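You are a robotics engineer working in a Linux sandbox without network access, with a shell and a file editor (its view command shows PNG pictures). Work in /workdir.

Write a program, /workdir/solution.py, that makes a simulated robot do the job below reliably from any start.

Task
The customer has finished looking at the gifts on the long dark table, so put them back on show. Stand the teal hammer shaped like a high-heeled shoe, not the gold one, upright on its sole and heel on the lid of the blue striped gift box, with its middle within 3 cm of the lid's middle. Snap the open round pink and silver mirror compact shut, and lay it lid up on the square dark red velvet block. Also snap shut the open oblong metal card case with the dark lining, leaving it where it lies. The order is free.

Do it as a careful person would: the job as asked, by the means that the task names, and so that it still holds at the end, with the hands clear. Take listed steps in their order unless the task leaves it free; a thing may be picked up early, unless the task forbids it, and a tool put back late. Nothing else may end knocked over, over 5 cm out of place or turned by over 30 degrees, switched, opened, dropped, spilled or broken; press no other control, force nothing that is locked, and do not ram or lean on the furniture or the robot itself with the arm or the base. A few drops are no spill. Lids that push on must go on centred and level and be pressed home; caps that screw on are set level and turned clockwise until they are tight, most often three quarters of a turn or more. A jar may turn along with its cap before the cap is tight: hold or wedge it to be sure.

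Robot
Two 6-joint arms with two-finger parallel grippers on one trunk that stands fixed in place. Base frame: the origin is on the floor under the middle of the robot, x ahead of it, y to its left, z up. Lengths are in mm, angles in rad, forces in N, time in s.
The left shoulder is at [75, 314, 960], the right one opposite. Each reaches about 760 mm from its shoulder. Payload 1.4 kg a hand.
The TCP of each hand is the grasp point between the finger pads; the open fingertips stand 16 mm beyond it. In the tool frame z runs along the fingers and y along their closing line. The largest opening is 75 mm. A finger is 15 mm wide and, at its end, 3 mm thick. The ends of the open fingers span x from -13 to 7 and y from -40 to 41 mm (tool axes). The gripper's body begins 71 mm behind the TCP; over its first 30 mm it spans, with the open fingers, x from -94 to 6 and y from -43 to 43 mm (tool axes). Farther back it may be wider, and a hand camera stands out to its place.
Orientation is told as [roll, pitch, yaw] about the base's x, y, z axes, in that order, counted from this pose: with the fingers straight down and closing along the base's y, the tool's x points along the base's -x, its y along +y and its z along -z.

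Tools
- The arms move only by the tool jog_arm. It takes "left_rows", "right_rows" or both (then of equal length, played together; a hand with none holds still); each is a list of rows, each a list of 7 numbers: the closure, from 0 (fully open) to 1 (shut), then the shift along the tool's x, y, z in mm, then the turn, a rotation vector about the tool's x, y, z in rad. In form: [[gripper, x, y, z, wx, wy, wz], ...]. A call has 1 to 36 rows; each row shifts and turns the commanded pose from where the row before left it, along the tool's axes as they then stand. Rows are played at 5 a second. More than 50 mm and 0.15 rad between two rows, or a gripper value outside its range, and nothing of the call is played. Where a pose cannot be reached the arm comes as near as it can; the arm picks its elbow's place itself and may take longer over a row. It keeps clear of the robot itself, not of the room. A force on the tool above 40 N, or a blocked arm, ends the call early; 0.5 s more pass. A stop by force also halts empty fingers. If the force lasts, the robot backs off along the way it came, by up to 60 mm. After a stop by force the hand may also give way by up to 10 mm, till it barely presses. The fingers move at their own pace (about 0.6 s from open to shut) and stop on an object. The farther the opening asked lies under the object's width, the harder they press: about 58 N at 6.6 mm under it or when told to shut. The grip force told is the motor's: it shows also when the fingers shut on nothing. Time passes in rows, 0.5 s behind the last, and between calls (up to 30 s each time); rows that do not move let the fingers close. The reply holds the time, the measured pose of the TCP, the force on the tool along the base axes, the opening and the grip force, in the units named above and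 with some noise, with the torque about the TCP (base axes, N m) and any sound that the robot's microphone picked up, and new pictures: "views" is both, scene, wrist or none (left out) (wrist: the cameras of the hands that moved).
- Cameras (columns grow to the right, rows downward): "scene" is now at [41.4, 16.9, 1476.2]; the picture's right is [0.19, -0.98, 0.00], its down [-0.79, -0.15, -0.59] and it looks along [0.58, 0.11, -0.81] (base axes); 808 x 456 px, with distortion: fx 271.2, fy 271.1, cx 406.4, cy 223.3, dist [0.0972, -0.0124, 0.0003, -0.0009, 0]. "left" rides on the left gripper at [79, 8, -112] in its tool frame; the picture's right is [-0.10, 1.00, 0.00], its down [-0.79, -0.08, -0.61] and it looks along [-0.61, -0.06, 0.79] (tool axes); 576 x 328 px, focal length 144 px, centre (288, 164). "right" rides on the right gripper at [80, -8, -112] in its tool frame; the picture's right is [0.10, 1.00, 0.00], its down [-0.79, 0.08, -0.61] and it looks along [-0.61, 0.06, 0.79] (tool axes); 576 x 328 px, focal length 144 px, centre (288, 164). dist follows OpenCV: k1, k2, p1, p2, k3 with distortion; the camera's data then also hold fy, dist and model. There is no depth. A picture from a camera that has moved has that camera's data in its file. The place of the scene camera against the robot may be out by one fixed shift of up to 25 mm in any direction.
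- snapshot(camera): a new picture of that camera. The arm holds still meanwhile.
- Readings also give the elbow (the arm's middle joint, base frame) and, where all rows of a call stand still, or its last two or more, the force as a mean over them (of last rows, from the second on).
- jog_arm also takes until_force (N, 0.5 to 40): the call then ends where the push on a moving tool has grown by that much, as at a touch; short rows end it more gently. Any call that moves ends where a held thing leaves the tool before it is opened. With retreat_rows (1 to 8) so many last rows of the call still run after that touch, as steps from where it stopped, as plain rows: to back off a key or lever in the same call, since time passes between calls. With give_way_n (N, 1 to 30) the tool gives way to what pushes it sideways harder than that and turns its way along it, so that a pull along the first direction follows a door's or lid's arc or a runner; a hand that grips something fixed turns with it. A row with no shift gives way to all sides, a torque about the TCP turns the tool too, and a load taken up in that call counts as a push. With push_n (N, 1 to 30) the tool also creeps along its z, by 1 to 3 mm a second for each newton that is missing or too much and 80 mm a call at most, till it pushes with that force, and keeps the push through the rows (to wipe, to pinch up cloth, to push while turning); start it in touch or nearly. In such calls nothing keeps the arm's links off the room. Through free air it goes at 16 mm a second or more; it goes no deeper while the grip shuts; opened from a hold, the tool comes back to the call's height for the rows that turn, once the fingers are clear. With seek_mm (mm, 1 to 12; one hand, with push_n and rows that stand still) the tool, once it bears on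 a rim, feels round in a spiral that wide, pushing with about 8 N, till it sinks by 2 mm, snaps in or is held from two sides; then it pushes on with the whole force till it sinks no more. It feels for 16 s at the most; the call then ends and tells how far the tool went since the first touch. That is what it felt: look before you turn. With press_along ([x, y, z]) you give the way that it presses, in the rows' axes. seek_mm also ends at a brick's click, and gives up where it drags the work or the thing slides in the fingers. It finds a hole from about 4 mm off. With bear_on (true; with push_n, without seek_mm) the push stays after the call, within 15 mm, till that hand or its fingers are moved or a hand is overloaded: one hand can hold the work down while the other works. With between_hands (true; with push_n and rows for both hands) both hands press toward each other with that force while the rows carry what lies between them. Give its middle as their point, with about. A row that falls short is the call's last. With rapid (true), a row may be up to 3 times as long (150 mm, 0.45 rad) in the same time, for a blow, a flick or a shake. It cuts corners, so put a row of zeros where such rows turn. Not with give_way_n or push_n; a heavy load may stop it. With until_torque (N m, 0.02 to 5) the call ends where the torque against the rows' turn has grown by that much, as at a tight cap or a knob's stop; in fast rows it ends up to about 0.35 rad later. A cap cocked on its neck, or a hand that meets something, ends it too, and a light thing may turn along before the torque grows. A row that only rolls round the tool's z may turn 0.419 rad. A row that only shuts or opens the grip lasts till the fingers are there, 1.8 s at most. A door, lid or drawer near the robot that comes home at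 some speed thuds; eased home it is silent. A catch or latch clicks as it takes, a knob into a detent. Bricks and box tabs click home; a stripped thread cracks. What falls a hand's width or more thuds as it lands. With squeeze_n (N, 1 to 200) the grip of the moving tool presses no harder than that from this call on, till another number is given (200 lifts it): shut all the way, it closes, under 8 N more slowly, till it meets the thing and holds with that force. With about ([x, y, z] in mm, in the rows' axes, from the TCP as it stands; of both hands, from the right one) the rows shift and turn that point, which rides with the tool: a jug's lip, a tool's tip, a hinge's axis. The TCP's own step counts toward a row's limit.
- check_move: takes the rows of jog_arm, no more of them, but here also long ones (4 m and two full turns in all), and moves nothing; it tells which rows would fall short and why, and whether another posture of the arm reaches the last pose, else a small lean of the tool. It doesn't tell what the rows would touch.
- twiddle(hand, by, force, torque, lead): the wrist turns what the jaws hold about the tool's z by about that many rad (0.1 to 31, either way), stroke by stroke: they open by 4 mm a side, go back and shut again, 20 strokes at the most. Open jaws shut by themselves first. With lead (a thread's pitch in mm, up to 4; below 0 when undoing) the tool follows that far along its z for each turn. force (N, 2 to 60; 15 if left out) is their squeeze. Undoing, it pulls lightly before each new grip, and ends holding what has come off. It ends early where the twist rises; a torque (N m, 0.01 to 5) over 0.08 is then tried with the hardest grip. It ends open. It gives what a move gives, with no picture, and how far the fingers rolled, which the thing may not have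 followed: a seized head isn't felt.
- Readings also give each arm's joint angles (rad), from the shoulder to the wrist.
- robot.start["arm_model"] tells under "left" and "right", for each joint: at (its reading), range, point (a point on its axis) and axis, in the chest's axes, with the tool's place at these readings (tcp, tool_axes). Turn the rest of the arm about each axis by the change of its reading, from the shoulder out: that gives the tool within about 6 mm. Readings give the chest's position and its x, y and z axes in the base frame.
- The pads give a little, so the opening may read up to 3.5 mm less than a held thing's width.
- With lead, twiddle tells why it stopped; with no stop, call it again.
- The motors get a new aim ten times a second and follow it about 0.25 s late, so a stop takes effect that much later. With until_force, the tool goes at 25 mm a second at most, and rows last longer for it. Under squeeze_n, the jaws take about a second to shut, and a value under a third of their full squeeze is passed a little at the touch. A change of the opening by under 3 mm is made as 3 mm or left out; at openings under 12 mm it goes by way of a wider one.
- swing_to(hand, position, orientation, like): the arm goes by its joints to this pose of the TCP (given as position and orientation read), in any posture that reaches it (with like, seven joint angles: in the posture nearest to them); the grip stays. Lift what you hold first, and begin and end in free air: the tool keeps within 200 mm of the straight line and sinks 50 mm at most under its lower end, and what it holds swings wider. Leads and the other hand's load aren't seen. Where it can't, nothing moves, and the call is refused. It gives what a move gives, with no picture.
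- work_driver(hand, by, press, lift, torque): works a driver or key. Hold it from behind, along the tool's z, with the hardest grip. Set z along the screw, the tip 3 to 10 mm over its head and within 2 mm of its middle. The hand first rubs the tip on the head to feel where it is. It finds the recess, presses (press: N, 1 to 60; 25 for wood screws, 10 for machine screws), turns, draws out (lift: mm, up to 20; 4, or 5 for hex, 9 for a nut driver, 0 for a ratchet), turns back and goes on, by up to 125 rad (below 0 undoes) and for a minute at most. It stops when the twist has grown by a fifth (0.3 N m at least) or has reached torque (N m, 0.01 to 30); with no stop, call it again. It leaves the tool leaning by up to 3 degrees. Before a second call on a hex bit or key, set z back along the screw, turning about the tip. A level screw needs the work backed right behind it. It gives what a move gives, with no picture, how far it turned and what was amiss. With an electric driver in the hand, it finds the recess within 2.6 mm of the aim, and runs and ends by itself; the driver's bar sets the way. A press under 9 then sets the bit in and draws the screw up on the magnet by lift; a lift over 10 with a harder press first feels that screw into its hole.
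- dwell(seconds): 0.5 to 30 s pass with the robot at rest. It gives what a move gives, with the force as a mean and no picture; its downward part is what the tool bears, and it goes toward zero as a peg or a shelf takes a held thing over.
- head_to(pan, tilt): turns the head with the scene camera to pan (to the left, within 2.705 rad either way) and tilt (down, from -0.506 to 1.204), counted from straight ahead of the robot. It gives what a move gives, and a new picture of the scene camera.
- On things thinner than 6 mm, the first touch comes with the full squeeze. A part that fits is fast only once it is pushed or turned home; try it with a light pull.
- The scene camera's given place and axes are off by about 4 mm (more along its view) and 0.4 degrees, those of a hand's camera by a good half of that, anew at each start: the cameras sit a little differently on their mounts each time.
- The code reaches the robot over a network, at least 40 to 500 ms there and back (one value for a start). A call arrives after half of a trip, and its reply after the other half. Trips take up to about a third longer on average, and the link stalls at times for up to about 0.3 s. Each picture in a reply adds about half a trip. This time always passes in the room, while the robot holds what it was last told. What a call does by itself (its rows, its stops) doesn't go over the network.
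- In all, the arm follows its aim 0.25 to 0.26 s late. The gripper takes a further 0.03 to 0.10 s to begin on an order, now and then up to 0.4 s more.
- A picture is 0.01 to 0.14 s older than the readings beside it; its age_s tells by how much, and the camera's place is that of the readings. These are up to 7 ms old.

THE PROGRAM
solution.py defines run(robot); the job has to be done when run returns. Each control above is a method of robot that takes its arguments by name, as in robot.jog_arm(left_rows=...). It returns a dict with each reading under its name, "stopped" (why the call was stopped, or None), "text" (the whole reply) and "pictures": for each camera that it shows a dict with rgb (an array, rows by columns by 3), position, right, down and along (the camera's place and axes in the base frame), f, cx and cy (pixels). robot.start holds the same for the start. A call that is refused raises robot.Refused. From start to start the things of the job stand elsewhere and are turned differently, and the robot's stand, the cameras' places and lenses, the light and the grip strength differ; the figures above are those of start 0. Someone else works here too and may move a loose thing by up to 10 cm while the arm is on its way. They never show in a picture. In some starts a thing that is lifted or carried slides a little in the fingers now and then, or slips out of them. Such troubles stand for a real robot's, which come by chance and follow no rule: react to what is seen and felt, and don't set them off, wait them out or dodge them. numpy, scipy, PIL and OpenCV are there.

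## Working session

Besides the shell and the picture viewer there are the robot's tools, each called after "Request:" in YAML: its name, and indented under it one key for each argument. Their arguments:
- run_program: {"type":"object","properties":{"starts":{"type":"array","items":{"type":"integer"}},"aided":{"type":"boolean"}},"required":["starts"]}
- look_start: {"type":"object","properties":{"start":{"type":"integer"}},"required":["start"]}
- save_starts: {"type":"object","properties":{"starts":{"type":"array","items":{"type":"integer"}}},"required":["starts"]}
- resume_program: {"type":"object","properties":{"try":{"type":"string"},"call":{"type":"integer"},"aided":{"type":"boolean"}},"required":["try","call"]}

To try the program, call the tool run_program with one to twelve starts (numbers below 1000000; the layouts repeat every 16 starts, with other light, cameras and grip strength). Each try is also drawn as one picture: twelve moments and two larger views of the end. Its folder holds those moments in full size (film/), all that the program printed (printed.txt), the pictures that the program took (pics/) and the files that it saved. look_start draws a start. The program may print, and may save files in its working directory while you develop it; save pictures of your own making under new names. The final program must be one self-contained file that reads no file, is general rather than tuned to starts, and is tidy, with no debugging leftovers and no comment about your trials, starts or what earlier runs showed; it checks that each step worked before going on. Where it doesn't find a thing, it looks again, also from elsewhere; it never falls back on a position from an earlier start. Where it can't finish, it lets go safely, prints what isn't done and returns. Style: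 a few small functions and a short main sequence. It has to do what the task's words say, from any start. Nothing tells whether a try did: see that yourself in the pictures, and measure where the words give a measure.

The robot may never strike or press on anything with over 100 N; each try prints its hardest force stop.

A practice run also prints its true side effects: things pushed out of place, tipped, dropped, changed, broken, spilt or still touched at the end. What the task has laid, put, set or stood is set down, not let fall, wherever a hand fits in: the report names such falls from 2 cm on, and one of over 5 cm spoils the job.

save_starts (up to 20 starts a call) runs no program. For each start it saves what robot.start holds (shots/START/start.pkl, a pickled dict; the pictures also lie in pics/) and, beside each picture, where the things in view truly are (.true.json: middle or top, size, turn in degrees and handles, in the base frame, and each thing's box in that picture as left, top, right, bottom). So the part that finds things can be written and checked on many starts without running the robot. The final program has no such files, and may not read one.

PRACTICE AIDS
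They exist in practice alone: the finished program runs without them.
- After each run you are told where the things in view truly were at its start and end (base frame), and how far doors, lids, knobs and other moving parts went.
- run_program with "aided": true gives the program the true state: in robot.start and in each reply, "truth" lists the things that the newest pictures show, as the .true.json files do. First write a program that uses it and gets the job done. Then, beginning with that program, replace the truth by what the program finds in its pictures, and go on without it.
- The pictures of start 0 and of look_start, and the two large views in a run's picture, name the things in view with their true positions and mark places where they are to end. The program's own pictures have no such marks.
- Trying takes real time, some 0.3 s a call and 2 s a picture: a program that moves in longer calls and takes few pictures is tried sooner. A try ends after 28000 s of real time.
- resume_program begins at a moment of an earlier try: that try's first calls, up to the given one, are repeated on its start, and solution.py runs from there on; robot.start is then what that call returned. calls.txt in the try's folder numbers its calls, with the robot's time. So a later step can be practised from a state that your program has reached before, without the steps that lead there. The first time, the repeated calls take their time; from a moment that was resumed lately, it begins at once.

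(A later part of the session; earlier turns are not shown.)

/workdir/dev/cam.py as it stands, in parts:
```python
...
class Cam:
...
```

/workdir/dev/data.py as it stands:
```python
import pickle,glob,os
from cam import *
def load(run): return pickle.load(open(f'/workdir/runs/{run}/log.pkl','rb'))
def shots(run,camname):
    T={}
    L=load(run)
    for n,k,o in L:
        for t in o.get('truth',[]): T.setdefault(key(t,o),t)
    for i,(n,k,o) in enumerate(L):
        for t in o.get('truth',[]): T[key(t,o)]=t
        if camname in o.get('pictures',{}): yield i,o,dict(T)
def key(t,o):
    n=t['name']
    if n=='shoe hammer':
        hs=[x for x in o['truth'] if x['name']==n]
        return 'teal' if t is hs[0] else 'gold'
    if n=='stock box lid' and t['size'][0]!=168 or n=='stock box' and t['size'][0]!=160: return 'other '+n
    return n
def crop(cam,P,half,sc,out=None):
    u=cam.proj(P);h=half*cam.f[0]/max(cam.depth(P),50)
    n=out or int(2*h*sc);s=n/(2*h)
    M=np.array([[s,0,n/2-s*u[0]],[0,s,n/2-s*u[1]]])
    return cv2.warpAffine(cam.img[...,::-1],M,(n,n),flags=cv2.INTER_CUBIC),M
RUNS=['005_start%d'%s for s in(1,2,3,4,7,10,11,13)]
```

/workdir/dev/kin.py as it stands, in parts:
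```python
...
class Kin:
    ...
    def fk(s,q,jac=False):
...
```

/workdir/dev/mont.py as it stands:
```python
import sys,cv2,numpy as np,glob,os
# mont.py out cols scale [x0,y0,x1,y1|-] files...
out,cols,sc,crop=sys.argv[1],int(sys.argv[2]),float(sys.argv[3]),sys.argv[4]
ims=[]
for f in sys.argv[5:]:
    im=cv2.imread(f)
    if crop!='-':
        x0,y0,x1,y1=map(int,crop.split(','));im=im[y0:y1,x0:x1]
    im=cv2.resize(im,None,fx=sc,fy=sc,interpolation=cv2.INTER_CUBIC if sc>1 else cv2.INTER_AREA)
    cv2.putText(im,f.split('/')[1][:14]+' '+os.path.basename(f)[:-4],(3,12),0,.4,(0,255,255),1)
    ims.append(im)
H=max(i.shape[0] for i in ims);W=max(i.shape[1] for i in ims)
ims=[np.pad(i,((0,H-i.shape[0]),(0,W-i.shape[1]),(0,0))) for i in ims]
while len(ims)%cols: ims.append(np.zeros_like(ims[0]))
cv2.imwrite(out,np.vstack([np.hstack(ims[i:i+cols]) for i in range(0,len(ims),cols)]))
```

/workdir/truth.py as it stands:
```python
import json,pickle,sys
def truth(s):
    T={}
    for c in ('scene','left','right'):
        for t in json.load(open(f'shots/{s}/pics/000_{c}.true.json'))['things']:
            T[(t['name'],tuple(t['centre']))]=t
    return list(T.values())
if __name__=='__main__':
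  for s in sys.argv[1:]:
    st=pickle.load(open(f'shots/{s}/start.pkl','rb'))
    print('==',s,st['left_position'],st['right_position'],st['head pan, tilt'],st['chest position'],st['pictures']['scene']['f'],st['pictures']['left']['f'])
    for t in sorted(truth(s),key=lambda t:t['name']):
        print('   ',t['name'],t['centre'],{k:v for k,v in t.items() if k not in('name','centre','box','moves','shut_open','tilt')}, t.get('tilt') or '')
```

View /workdir/start0/pics/000_scene.png

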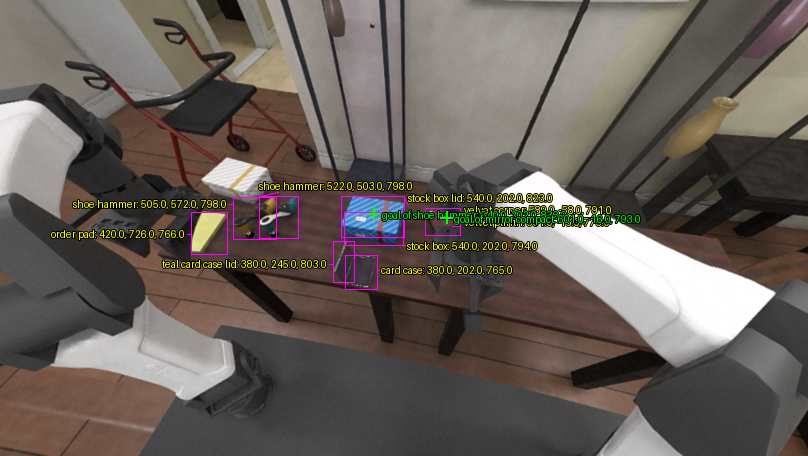

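```bash
cd /workdir; python3 truth.py 0 | cut -c1-330; cat dev/e3.py; cat dev/colstat.py; cat dev/hm.py; ls runs/005_start1/pics; cat solution.py | tail -45 | head -5; python3 -c "
import pickle
s=pickle.load(open('shots/0/start.pkl','rb'))
print(s.keys()); print(s['arm_model']['left']); print({k:v for k,v in s['pictures']['left'].items() if k!='rgb'});print({k:v for k,v in s['pictures']['scene'].items() if k!='rgb'})"
```

```text
== 0 [227.3, 497.8, 1028.7] [268.6, -52.9, 996.2] [0.192, 0.937] [0.1, -0.1, 959.9] 271.2 144.2
    card case [380.0, 202.0, 765.0] {'size': [68.0, 94.0, 10.0], 'yaw': -90.0, 'foot_top_z': [760.0, 770.0]} 
    mirror compact [442.0, -105.0, 763.0] {'size': [54.0, 54.0, 6.0], 'yaw': -19.0, 'foot_top_z': [760.0, 766.0]} 
    order pad [420.0, 726.0, 766.0] {'size': [100.0, 140.0, 12.0], 'yaw': -86.0, 'foot_top_z': [760.0, 772.0]} 
    pink mirror compact lid [453.0, -72.0, 793.0] {'handles': [[455.0, -67.0, 822.0]], 'axis': [-0.95, 0.32, 0.0], 'pivot': [451.0, -80.0, 767.0], 'now': 100.1} 
    shoe hammer [522.0, 503.0, 798.0] {'size': [168.0, 47.0, 76.0], 'yaw': 0.0, 'foot_top_z': [760.0, 836.0]} 
    shoe hammer [505.0, 572.0, 798.0] {'size': [168.0, 47.0, 76.0], 'yaw': 0.0, 'foot_top_z': [760.0, 836.0]} 
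    stock box [540.0, 202.0, 794.0] {'size': [160.0, 110.0, 69.0], 'yaw': -90.0, 'foot_top_z': [760.0, 829.0]} 
    stock box lid [540.0, 202.0, 823.0] {'size': [168.0, 118.0, 20.0], 'yaw': -90.0, 'foot_top_z': [813.0, 833.0]} 
    teal card case lid [380.0, 245.0, 803.0] {'handles': [[380.0, 250.0, 838.0]], 'axis': [-1.0, 0.0, 0.0], 'pivot': [380.0, 236.0, 770.0], 'now': 100.0} 
    velvet corner [589.0, -58.0, 791.0] {'axis': [-0.96, 0.28, 0.0], 'pivot': [592.0, -47.0, 790.0], 'now': 14.0} 
    velvet plinth [601.0, -16.0, 775.0] {'size': [100.0, 100.0, 30.0], 'yaw': -152.0, 'foot_top_z': [760.0, 790.0]} 
def gather(r):
    T={}
    for n,k,o in LOG:
        for t in o.get('truth',[]): T[(t['name'],round(t['centre'][1]/30))]=t
    return list(T.values())
def reach(A,p,head,tilt,roll=0):
    for t in np.arange(tilt,1.3,.05):
        q,e=A.k.ik(np.array(p,float),tool(head,t,roll))
        if e<1 and q[2]>.35 and (q>A.k.rng[:,0]+.05).all() and (q<A.k.rng[:,1]-.05).all(): return tool(head,t,roll)
def visit(A,p,dh,tilt,views='wrist'):
    R=reach(A,p,np.arctan2(p[1]-A.k.pt[0][1],p[0]-60)+dh,tilt)
    if R is not None: A.jgo(p,R,views=views)
def run(robot):
    r=Rec(robot)
    try:
        L=Arm(r,'left');R=Arm(r,'right')
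        L.jgo([150,600,1020],tool(1.25,0.2)); R.jgo([150,-600,1020],tool(-1.25,0.2))
        for pan in(.45,0,-.4): o=r.head_to(pan=pan,tilt=0.95)
        o=r.head_to(pan=0,tilt=0.95)
        T=gather(r);g=lambda n:[t for t in T if t['name']==n]
        h=np.array(min(g('shoe hammer'),key=lambda t:t['centre'][1])['centre']);b=np.array([t for t in g('stock box lid') if t['size'][0]==168][0]['centre'])
        c=np.array(g('mirror compact')[0]['centre']);pl=np.array(g('velvet plinth')[0]['centre']);cc=np.array(g('card case')[0]['centre'])
        visit(R,c+[-60,-30,200],0,.1);visit(R,c+[0,0,140],0,.1);visit(R,c+[30,10,110],0,.1);visit(R,c+[0,30,120],-.7,.1);visit(R,c+[0,-30,120],.7,.1)
        visit(R,pl+[-40,0,150],0,.2);visit(R,pl+[-10,0,100],0,.2)
        R.jgo([150,-600,1020],tool(-1.25,0.2))
        visit(L,h+[-80,0,170],0,.2);visit(L,h+[-20,0,110],0,.2);visit(L,h+[0,-10,90],1.1,.2);visit(L,h+[0,10,90],-1.1,.2)
        visit(L,b+[-60,20,170],0,.2);visit(L,b+[-20,20,100],-.4,.3)
        visit(L,cc+[0,0,190],0,.1);visit(L,cc+[20,0,130],0,.1);visit(L,cc+[0,20,130],.6,.1)
    finally: dump()
from data import *
from calib import handmask
exec(open('p_geom.py').read())
D=pickle.load(open('calib.pkl','rb'))
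import collections
S=collections.defaultdict(list)
rng=np.random.default_rng(0)
for run in RUNS:
  for side in('left','right'):
    for i,o,T in shots(run,side):
        d=[d for d in D if (d['run'],d['side'],d['i'])==(run,side,i)][0]
        if not d['f'] or d['f'][1]<200: continue
        cam=Cam(o['pictures'][side]);cam.R=d['E']@cam.R;cam.pos=cam.pos+d['f'][0]
        L=np.log(cv2.GaussianBlur(cam.img.astype(np.float32),(0,0),.7)+8)
        def samp(P):
            u=cam.proj(P);ok=(cam.depth(P)>40)&(u>2).all(1)&(u<[573,325]).all(1)&~handmask(u)
            u=u[ok].round().astype(int);return L[u[:,1],u[:,0]]
        def box(t,lo,hi,n=60,yaw=None): return rng.uniform(lo,hi,(n,3))@about_z(t['yaw'] if yaw is None else yaw).T+[*t['centre'][:2],760]
        hs=sorted([T[k] for k in('teal','gold') if k in T],key=lambda t:t['centre'][1])
        bl=T['stock box lid'];pl=T['velvet plinth'];cs=T['card case'];cp=T['mirror compact']
        for t,items in[(hs[0],{'tealtoe':([55,-8,18],[70,8,20]),'tealheel':([-70,-3,30],[-66,3,42]),'insole':([-40,-6,60],[-38,6,61]),'heelbase':([-72,-4,3],[-66,4,7])}),(hs[-1],{'gold':([55,-8,18],[70,8,20])} if len(hs)>1 else {}),(bl,{'blue':([-70,-50,73],[70,50,73]),'blueside':([-70,-50,10],[70,50,10])}),(pl,{'velvet':([-30,-30,30],[30,30,30])}),(cs,{'lining':([-15,-30,3],[25,30,3])}),(cp,{'mirror':([-15,-15,6],[15,15,6])})]:
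            c=np.array(t['centre'],float)
            if np.linalg.norm(c-cam.pos)>330: continue
            ring=box(t,[-150,-150,0],[150,150,0],600);ring=ring[(ring[:,0]>bl['centre'][0]-200)]
            r=samp(ring)
            if len(r)<80: continue
            ref=np.median(r[(r[:,0]-r[:,1])>.05],0)
            f=lambda v:np.c_[(v-ref).mean(1),(v-ref)[:,0]-(v-ref)[:,1],(v-ref)[:,2]-(v-ref)[:,1]]
            if t is cp: S['table'].append(f(r));S['ref'].append(np.array([[np.exp(ref.mean()),ref[0]-ref[1],ref[2]-ref[1]]]))
            for k,(lo,hi) in items.items():
                v=samp(box(t,lo,hi))
                if len(v): S[k].append(f(v))
for k,v in S.items():
    v=np.vstack(v);print(k.ljust(9),len(v),*[n+' '+str(np.percentile(v[:,j],[3,15,50,85,97]).round(2).tolist()) for j,n in enumerate('Lab')])
im=np.full((800,1500,3),255,np.uint8)
cols=dict(table=(40,70,140),tealtoe=(128,128,0),tealheel=(90,90,0),insole=(180,180,180),heelbase=(0,0,0),gold=(0,200,255),blue=(255,100,0),blueside=(160,0,0),velvet=(140,0,200),lining=(255,0,160),mirror=(0,200,0))
for k,c in cols.items():
    v=np.vstack(S[k]);v=v[rng.permutation(len(v))[:1200]]
    for l,a,b in v:
        cv2.circle(im,(int(550+a*300),int(400-b*450)),1,c,-1);cv2.circle(im,(int(1300+a*300),int(450-l*250)),1,c,-1)
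for a in np.arange(-1.6,.61,.2):
    for x0 in(550,1300): cv2.putText(im,'%.1f'%a,(int(x0+a*300)-12,795),0,.4,(0,0,0))
for b in np.arange(-.8,.81,.2): cv2.putText(im,'%.1f'%b,(2,int(400-b*450)),0,.4,(0,0,0))
for l in np.arange(-1.2,1.61,.2): cv2.putText(im,'%.1f'%l,(770,int(450-l*250)),0,.4,(0,0,0))
cv2.imwrite('../v/a.png',im)
from data import *
exec(open('p_geom.py').read())
def hand_solids(w):
    def finger(s):
        h=w/2
        return np.vstack([block([-5,1],[s*h,s*(h+2)],[16]),block([-13,7],[s*h,s*(h+7)],[-8]),block([-55,6],[s*h,s*(h+24)],[-71])])
    return [finger(1),finger(-1),block([-94,6],[-48,48],[-101,-71]),block([-74,-15],[-30,30],[-170,-101])]
ims=[]
for run,side,k in[('004_start0','right',1),('004_start0','right',4)]:
    i,o,T=list(shots(run,side))[k];cam=Cam(o['pictures'][side]);p=np.array(o[side+'_position']);R=rpy2R(o[side+'_orientation'])
    im=cv2.resize((255*(cam.img[...,::-1]/255)**.5).astype(np.uint8),None,fx=2.5,fy=2.5,interpolation=cv2.INTER_CUBIC)
    for S in hand_solids(o[side+'_width']):
        u=(cam.proj(S@R.T+p)+.5)*2.5;cv2.polylines(im,[cv2.convexHull(np.int32(u))],True,(0,255,0))
    ims.append(im[300:,350:1100])
for run,k in[('003_start0',3),('003_start0',6)]:
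    i,o,T=list(shots(run,'scene'))[k];side='right' if k==3 else 'left';cam=Cam(o['pictures']['scene']);cam.pos+=[-13,13,0];p=np.array(o[side+'_position']);R=rpy2R(o[side+'_orientation'])
    im,M=crop(cam,p-80*R[:,2],170,0,750);im=(255*(im/255)**.5).astype(np.uint8)
    for S in hand_solids(o[side+'_width'])+[block([64,94],[-15,15],[-127,-97])+[0,8*(1 if side=='left' else -1),0]]:
        u=cam.proj(S@R.T+p)@M[:,:2].T+M[:,2];cv2.polylines(im,[cv2.convexHull(np.int32(u))],True,(0,255,0))
    ims.append(im)
cv2.imwrite('../v/a.png',np.vstack([np.hstack(ims[:2]),np.hstack(ims[2:])]))
000_left.json
000_left.png
000_right.json
000_right.png
000_scene.json
000_scene.png
004_scene.json
004_scene.png
005_scene.json
005_scene.png
006_scene.json
006_scene.png
007_scene.json
007_scene.png
008_right.json
008_right.png
010_right.json
010_right.png
011_right.json
011_right.png
012_right.json
012_right.png
013_right.json
013_right.png
015_right.json
015_right.png
016_right.json
016_right.png
019_left.json
019_left.png
020_left.json
020_left.png
021_left.json
021_left.png
023_left.json
023_left.png
025_left.json
025_left.png
026_left.json
026_left.png
027_left.json
027_left.png
029_left.json
029_left.png
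030_left.json
030_left.png
    return s+' '+str([v for k,v in o.items() if 'sound' in k or 'hear' in k or 'micro' in k])
def shut_lid(A,name,base,R,r,steps):
    o=A.r.snapshot(camera=A.side)
    lid=find(o,name)[0];b=find(o,base)[0]
    pv=np.array(lid['pivot']);f=np.array(b['centre'])-pv;f[2]=0;f/=np.linalg.norm(f);up=np.array([0,0,1.])
dict_keys(['stopped', 'text', 'time', 'left_position', 'left_orientation', 'left_force', 'left_moment', 'left_width', 'left_finger_force', 'left_joint angles', 'left_elbow', 'right_position', 'right_orientation', 'right_force', 'right_moment', 'right_width', 'right_finger_force', 'right_joint angles', 'right_elbow', 'chest position', 'chest axes', 'head pan, tilt', 'pictures', 'arm_model'])
{'at': [-0.7463, 0.07679, 0.0, 1.5523, 1.50849, 1.58074, -0.74526], 'range': [[-2.58309, 3.01942], [-1.53589, 2.05949], [0.0, 0.0], [0.03491, 3.05433], [-1.53589, 1.53589], [0.03491, 3.10669], [-2.05949, 2.05949]], 'point': [[60.0, 300.0, -40.9], [74.7, 313.6, 0.0], [74.7, 313.6, 0.0], [89.6, 327.3, 263.2], [271.7, 495.7, 308.9], [300.9, 522.8, 235.0], [271.8, 496.3, 199.6]], 'axis': [[0.0, 0.0, -1.0], [-0.6789, 0.7342, 0.0], [0.0, 0.0, 0.0], [-0.6789, 0.7342, 0.0], [-0.6789, 0.7342, 0.0], [0.7342, 0.6789, 0.0041], [0.0038, -0.0101, 0.9999]], 'slides': [False, False, False, False, False, False, False], 'tcp': [227.3, 497.6, 68.7], 'tool_axes': [[-1.0, -0.0011, 0.0037], [-0.0011, 0.9999, 0.0101], [-0.0038, 0.0101, -0.9999]]}
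{'position': array([ 148.6,  503.6, 1141.3]), 'right': array([0.0956, 0.9954, 0.009 ]), 'down': array([ 0.7897, -0.0814,  0.6081]), 'along': array([ 0.6061, -0.051 , -0.7938]), 'f': 144.2, 'cx': 288.0, 'cy': 164.0, 'age_s': 0.043}
{'position': array([  41.4,   16.9, 1476.2]), 'right': array([ 0.19  , -0.9818,  0.    ]), 'down': array([-0.7908, -0.1531, -0.5926]), 'along': array([ 0.5818,  0.1126, -0.8055]), 'f': 271.2, 'cx': 406.4, 'cy': 223.3, 'fy': 271.1, 'dist': array([ 0.0972, -0.0124,  0.0003, -0.0009,  0.    ]), 'model': 'radial', 'age_s': 0.044}
```

```bash
cd /workdir; python3 dev/mont.py v/a.png 2 1.0 - runs/005_start1/pics/007_scene.png runs/005_start10/pics/007_scene.png runs/005_start13/pics/007_scene.png runs/005_start3/pics/007_scene.png; python3 dev/mont.py v/b.png 3 1.0 - runs/005_start1/pics/0{08,10,11,12,15,16}_right.png runs/005_start1/pics/0{19,20,21,25,27,29}_left.png
```

```text
(no output)
```

View /workdir/v/a.png

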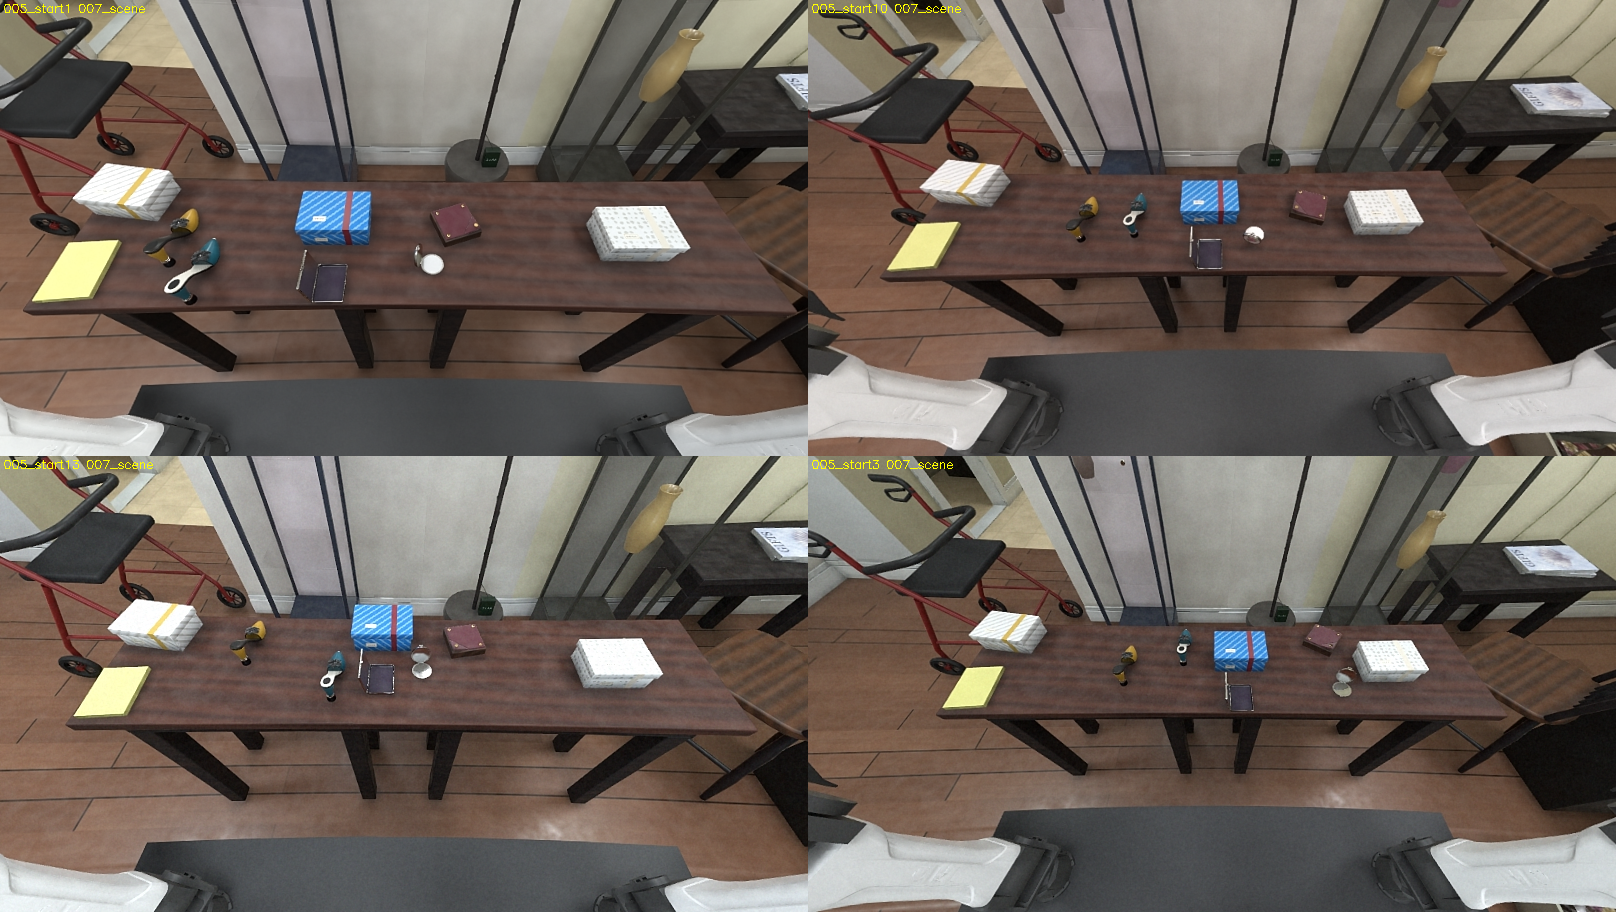

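View /workdir/v/b.png

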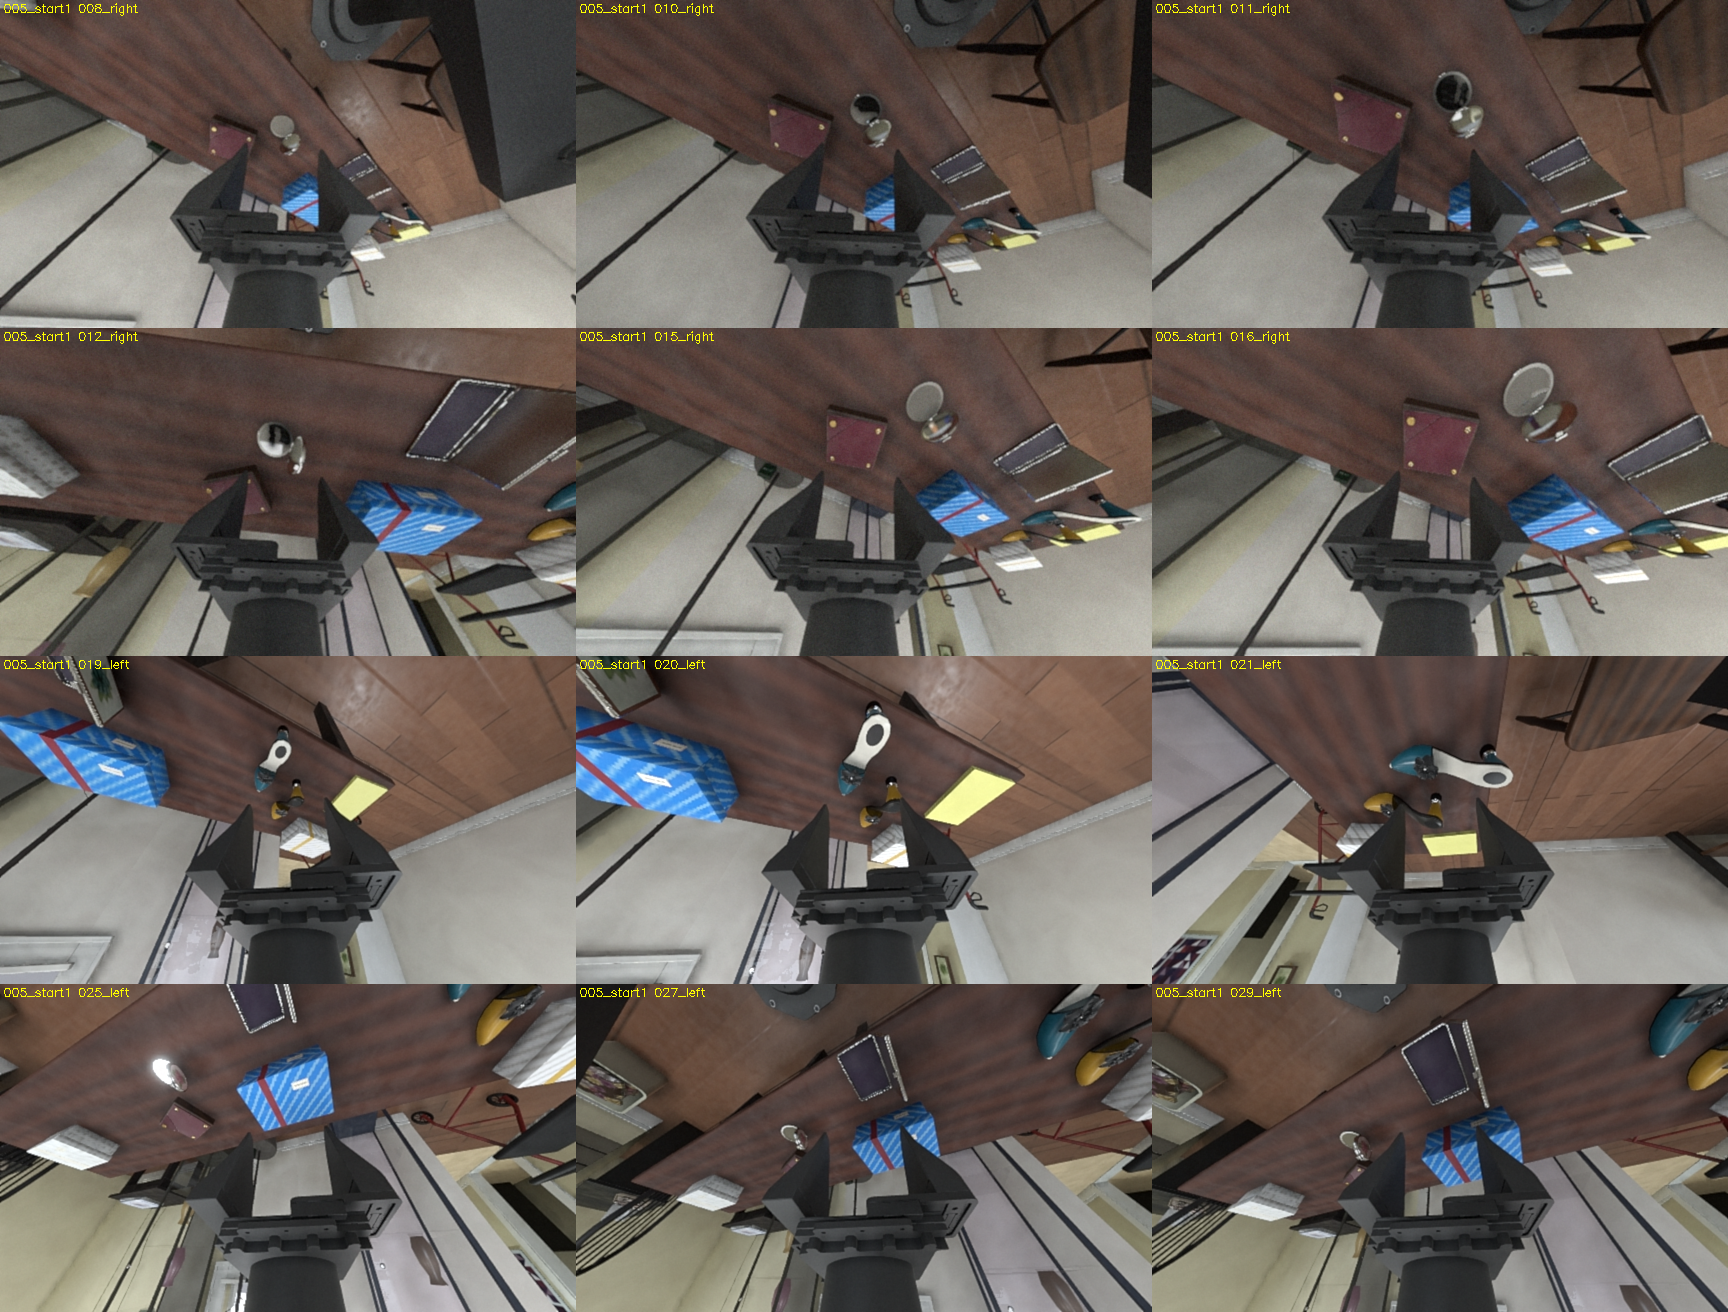

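```bash
cd /workdir/dev; cat > c3.py <<'E'
from data import *
D=pickle.load(open('calib.pkl','rb'))
for run in RUNS:
  for side in('right','left'):
    ds=[d for d in D if d['run']==run and d['side']==side]
    A=[];b=[];Jp=[]
    for d in ds:
        K=d['K'];p,R,J,_=K.fk(np.array(d['q'])[K.idx],True);A.append(J[3:]);Jp.append(J[:3]);b.append(Rot.from_matrix(d['E']).as_rotvec())
    A=np.array(A);b=np.array(b);w=np.ones(len(b))
    for it in range(8):
        M=(A*w[:,None,None]).reshape(-1,6);x=np.linalg.solve(M.T@M+1e-3*np.eye(6),M.T@(b*w[:,None]).ravel());r=np.degrees(b-A@x);w=1/np.sqrt(1+(r**2).sum(1))
    print(run[4:],side,np.degrees(x).round(1),'res',np.linalg.norm(r,axis=1).round(1))
E
python3 c3.py
```

```text
start1 right [ 1.6  0.6  0.6  0.6  1.6 -1.4] res [0.3 0.2 0.1 0.2 0.3 0.1 0.3 0.2]
start1 left [ 0.8 -0.7 -0.7 -0.7 -0.9  0.4] res [0.4 0.5 0.4 0.6 0.2 0.2 0.4 0.1 0.3 0.3]
start2 right [-0.1 -0.8 -0.8 -0.8 -0.9  0.4] res [0.3 0.1 0.8 0.1 0.1 0.3 2.8 0.5]
start2 left [-1.  -1.4 -1.4 -1.4 -1.5 -3.1] res [0.4 0.2 1.3 0.2 1.4 0.7 0.7 0.3 0.4 0.6]
start3 right [ 0.4 -0.3 -0.3 -0.3  1.5 -0.8] res [0.5 0.1 0.2 0.1 0.  0.3 0.4 0.4]
start3 left [-0.5 -0.2 -0.2 -0.2 -1.3 -2.1] res [0.9 0.5 0.2 0.4 0.5 0.4 0.2 0.2]
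start4 right [ 0.2  1.6  1.6  1.6 -0.3  1.5] res [0.7 0.2 0.5 0.6 0.3 0.4 1.2 0.1]
start4 left [-0.3  0.8  0.8  0.8 -1.  -1. ] res [0.6 0.3 0.2 0.3 0.3 0.3 0.2 0.3]
start7 right [ 0.3  0.4  0.4  0.4  0.6 -1.1] res [0.4 0.4 0.2 0.5 0.4 0.3 0.2 0.3]
start7 left [-0.3 -0.7 -0.7 -0.7 -1.5  4.3] res [0.6 0.3 0.2 0.5 0.2 0.2 0.4 0.3 0.3 0.4]
start10 right [0.9 0.5 0.5 0.5 0.5 3.6] res [0.2 0.2 0.2 0.4 0.3 0.2 0.2 0.4]
start10 left [-0.4  1.3  1.3  1.3 -0.4 -1.3] res [0.7 0.2 0.7 0.3 0.3 1.9 0.6 7.5 0.6 0.2]
start11 right [1.  0.5 0.5 0.5 2.2 2.1] res [0.6 0.4 0.4 0.2 0.3 0.4 0.1 0.2]
start11 left [-1.3  1.   1.   1.  -1.4 -0.6] res [0.4 0.4 0.3 0.7 0.4 0.5 0.3 0.5 0.6 0.7]
start13 right [-0.2 -0.1 -0.1 -0.1 -0.9 -2.4] res [0.5 0.1 0.1 0.3 0.5 0.6 0.2 0.1]
start13 left [-1.4  0.9  0.9  0.9 -0.5 -0.5] res [0.5 0.2 4.5 0.5 0.3 1.5 1.9 0.4 0.3 0.6]
```

```bash
cd /workdir/dev
cat > c4.py <<'E'
from data import *
D=pickle.load(open('calib.pkl','rb'))
rows=[]
for run in RUNS:
    r=[]
    i,o,T=list(shots(run,'scene'))[-1];cam=Cam(o['pictures']['scene']);r.append(crop(cam,np.array(T['mirror compact']['centre'])+[0,0,20],70,0,170)[0])
    for i,o,T in list(shots(run,'right'))[1:]:
        d=[d for d in D if (d['run'],d['side'],d['i'])==(run,'right',i)][0]
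        cam=Cam(o['pictures']['right']);cam.R=d['E']@cam.R
        r.append(crop(cam,np.array(T['mirror compact']['centre'])+[0,0,20],70,0,170)[0])
    rows.append(np.hstack((r+[r[0]*0]*8)[:8]))
cv2.imwrite('../v/a.png',(255*(np.vstack(rows)/255)**.75).astype(np.uint8))
E
python3 c4.py
```

```text
(no output)
```

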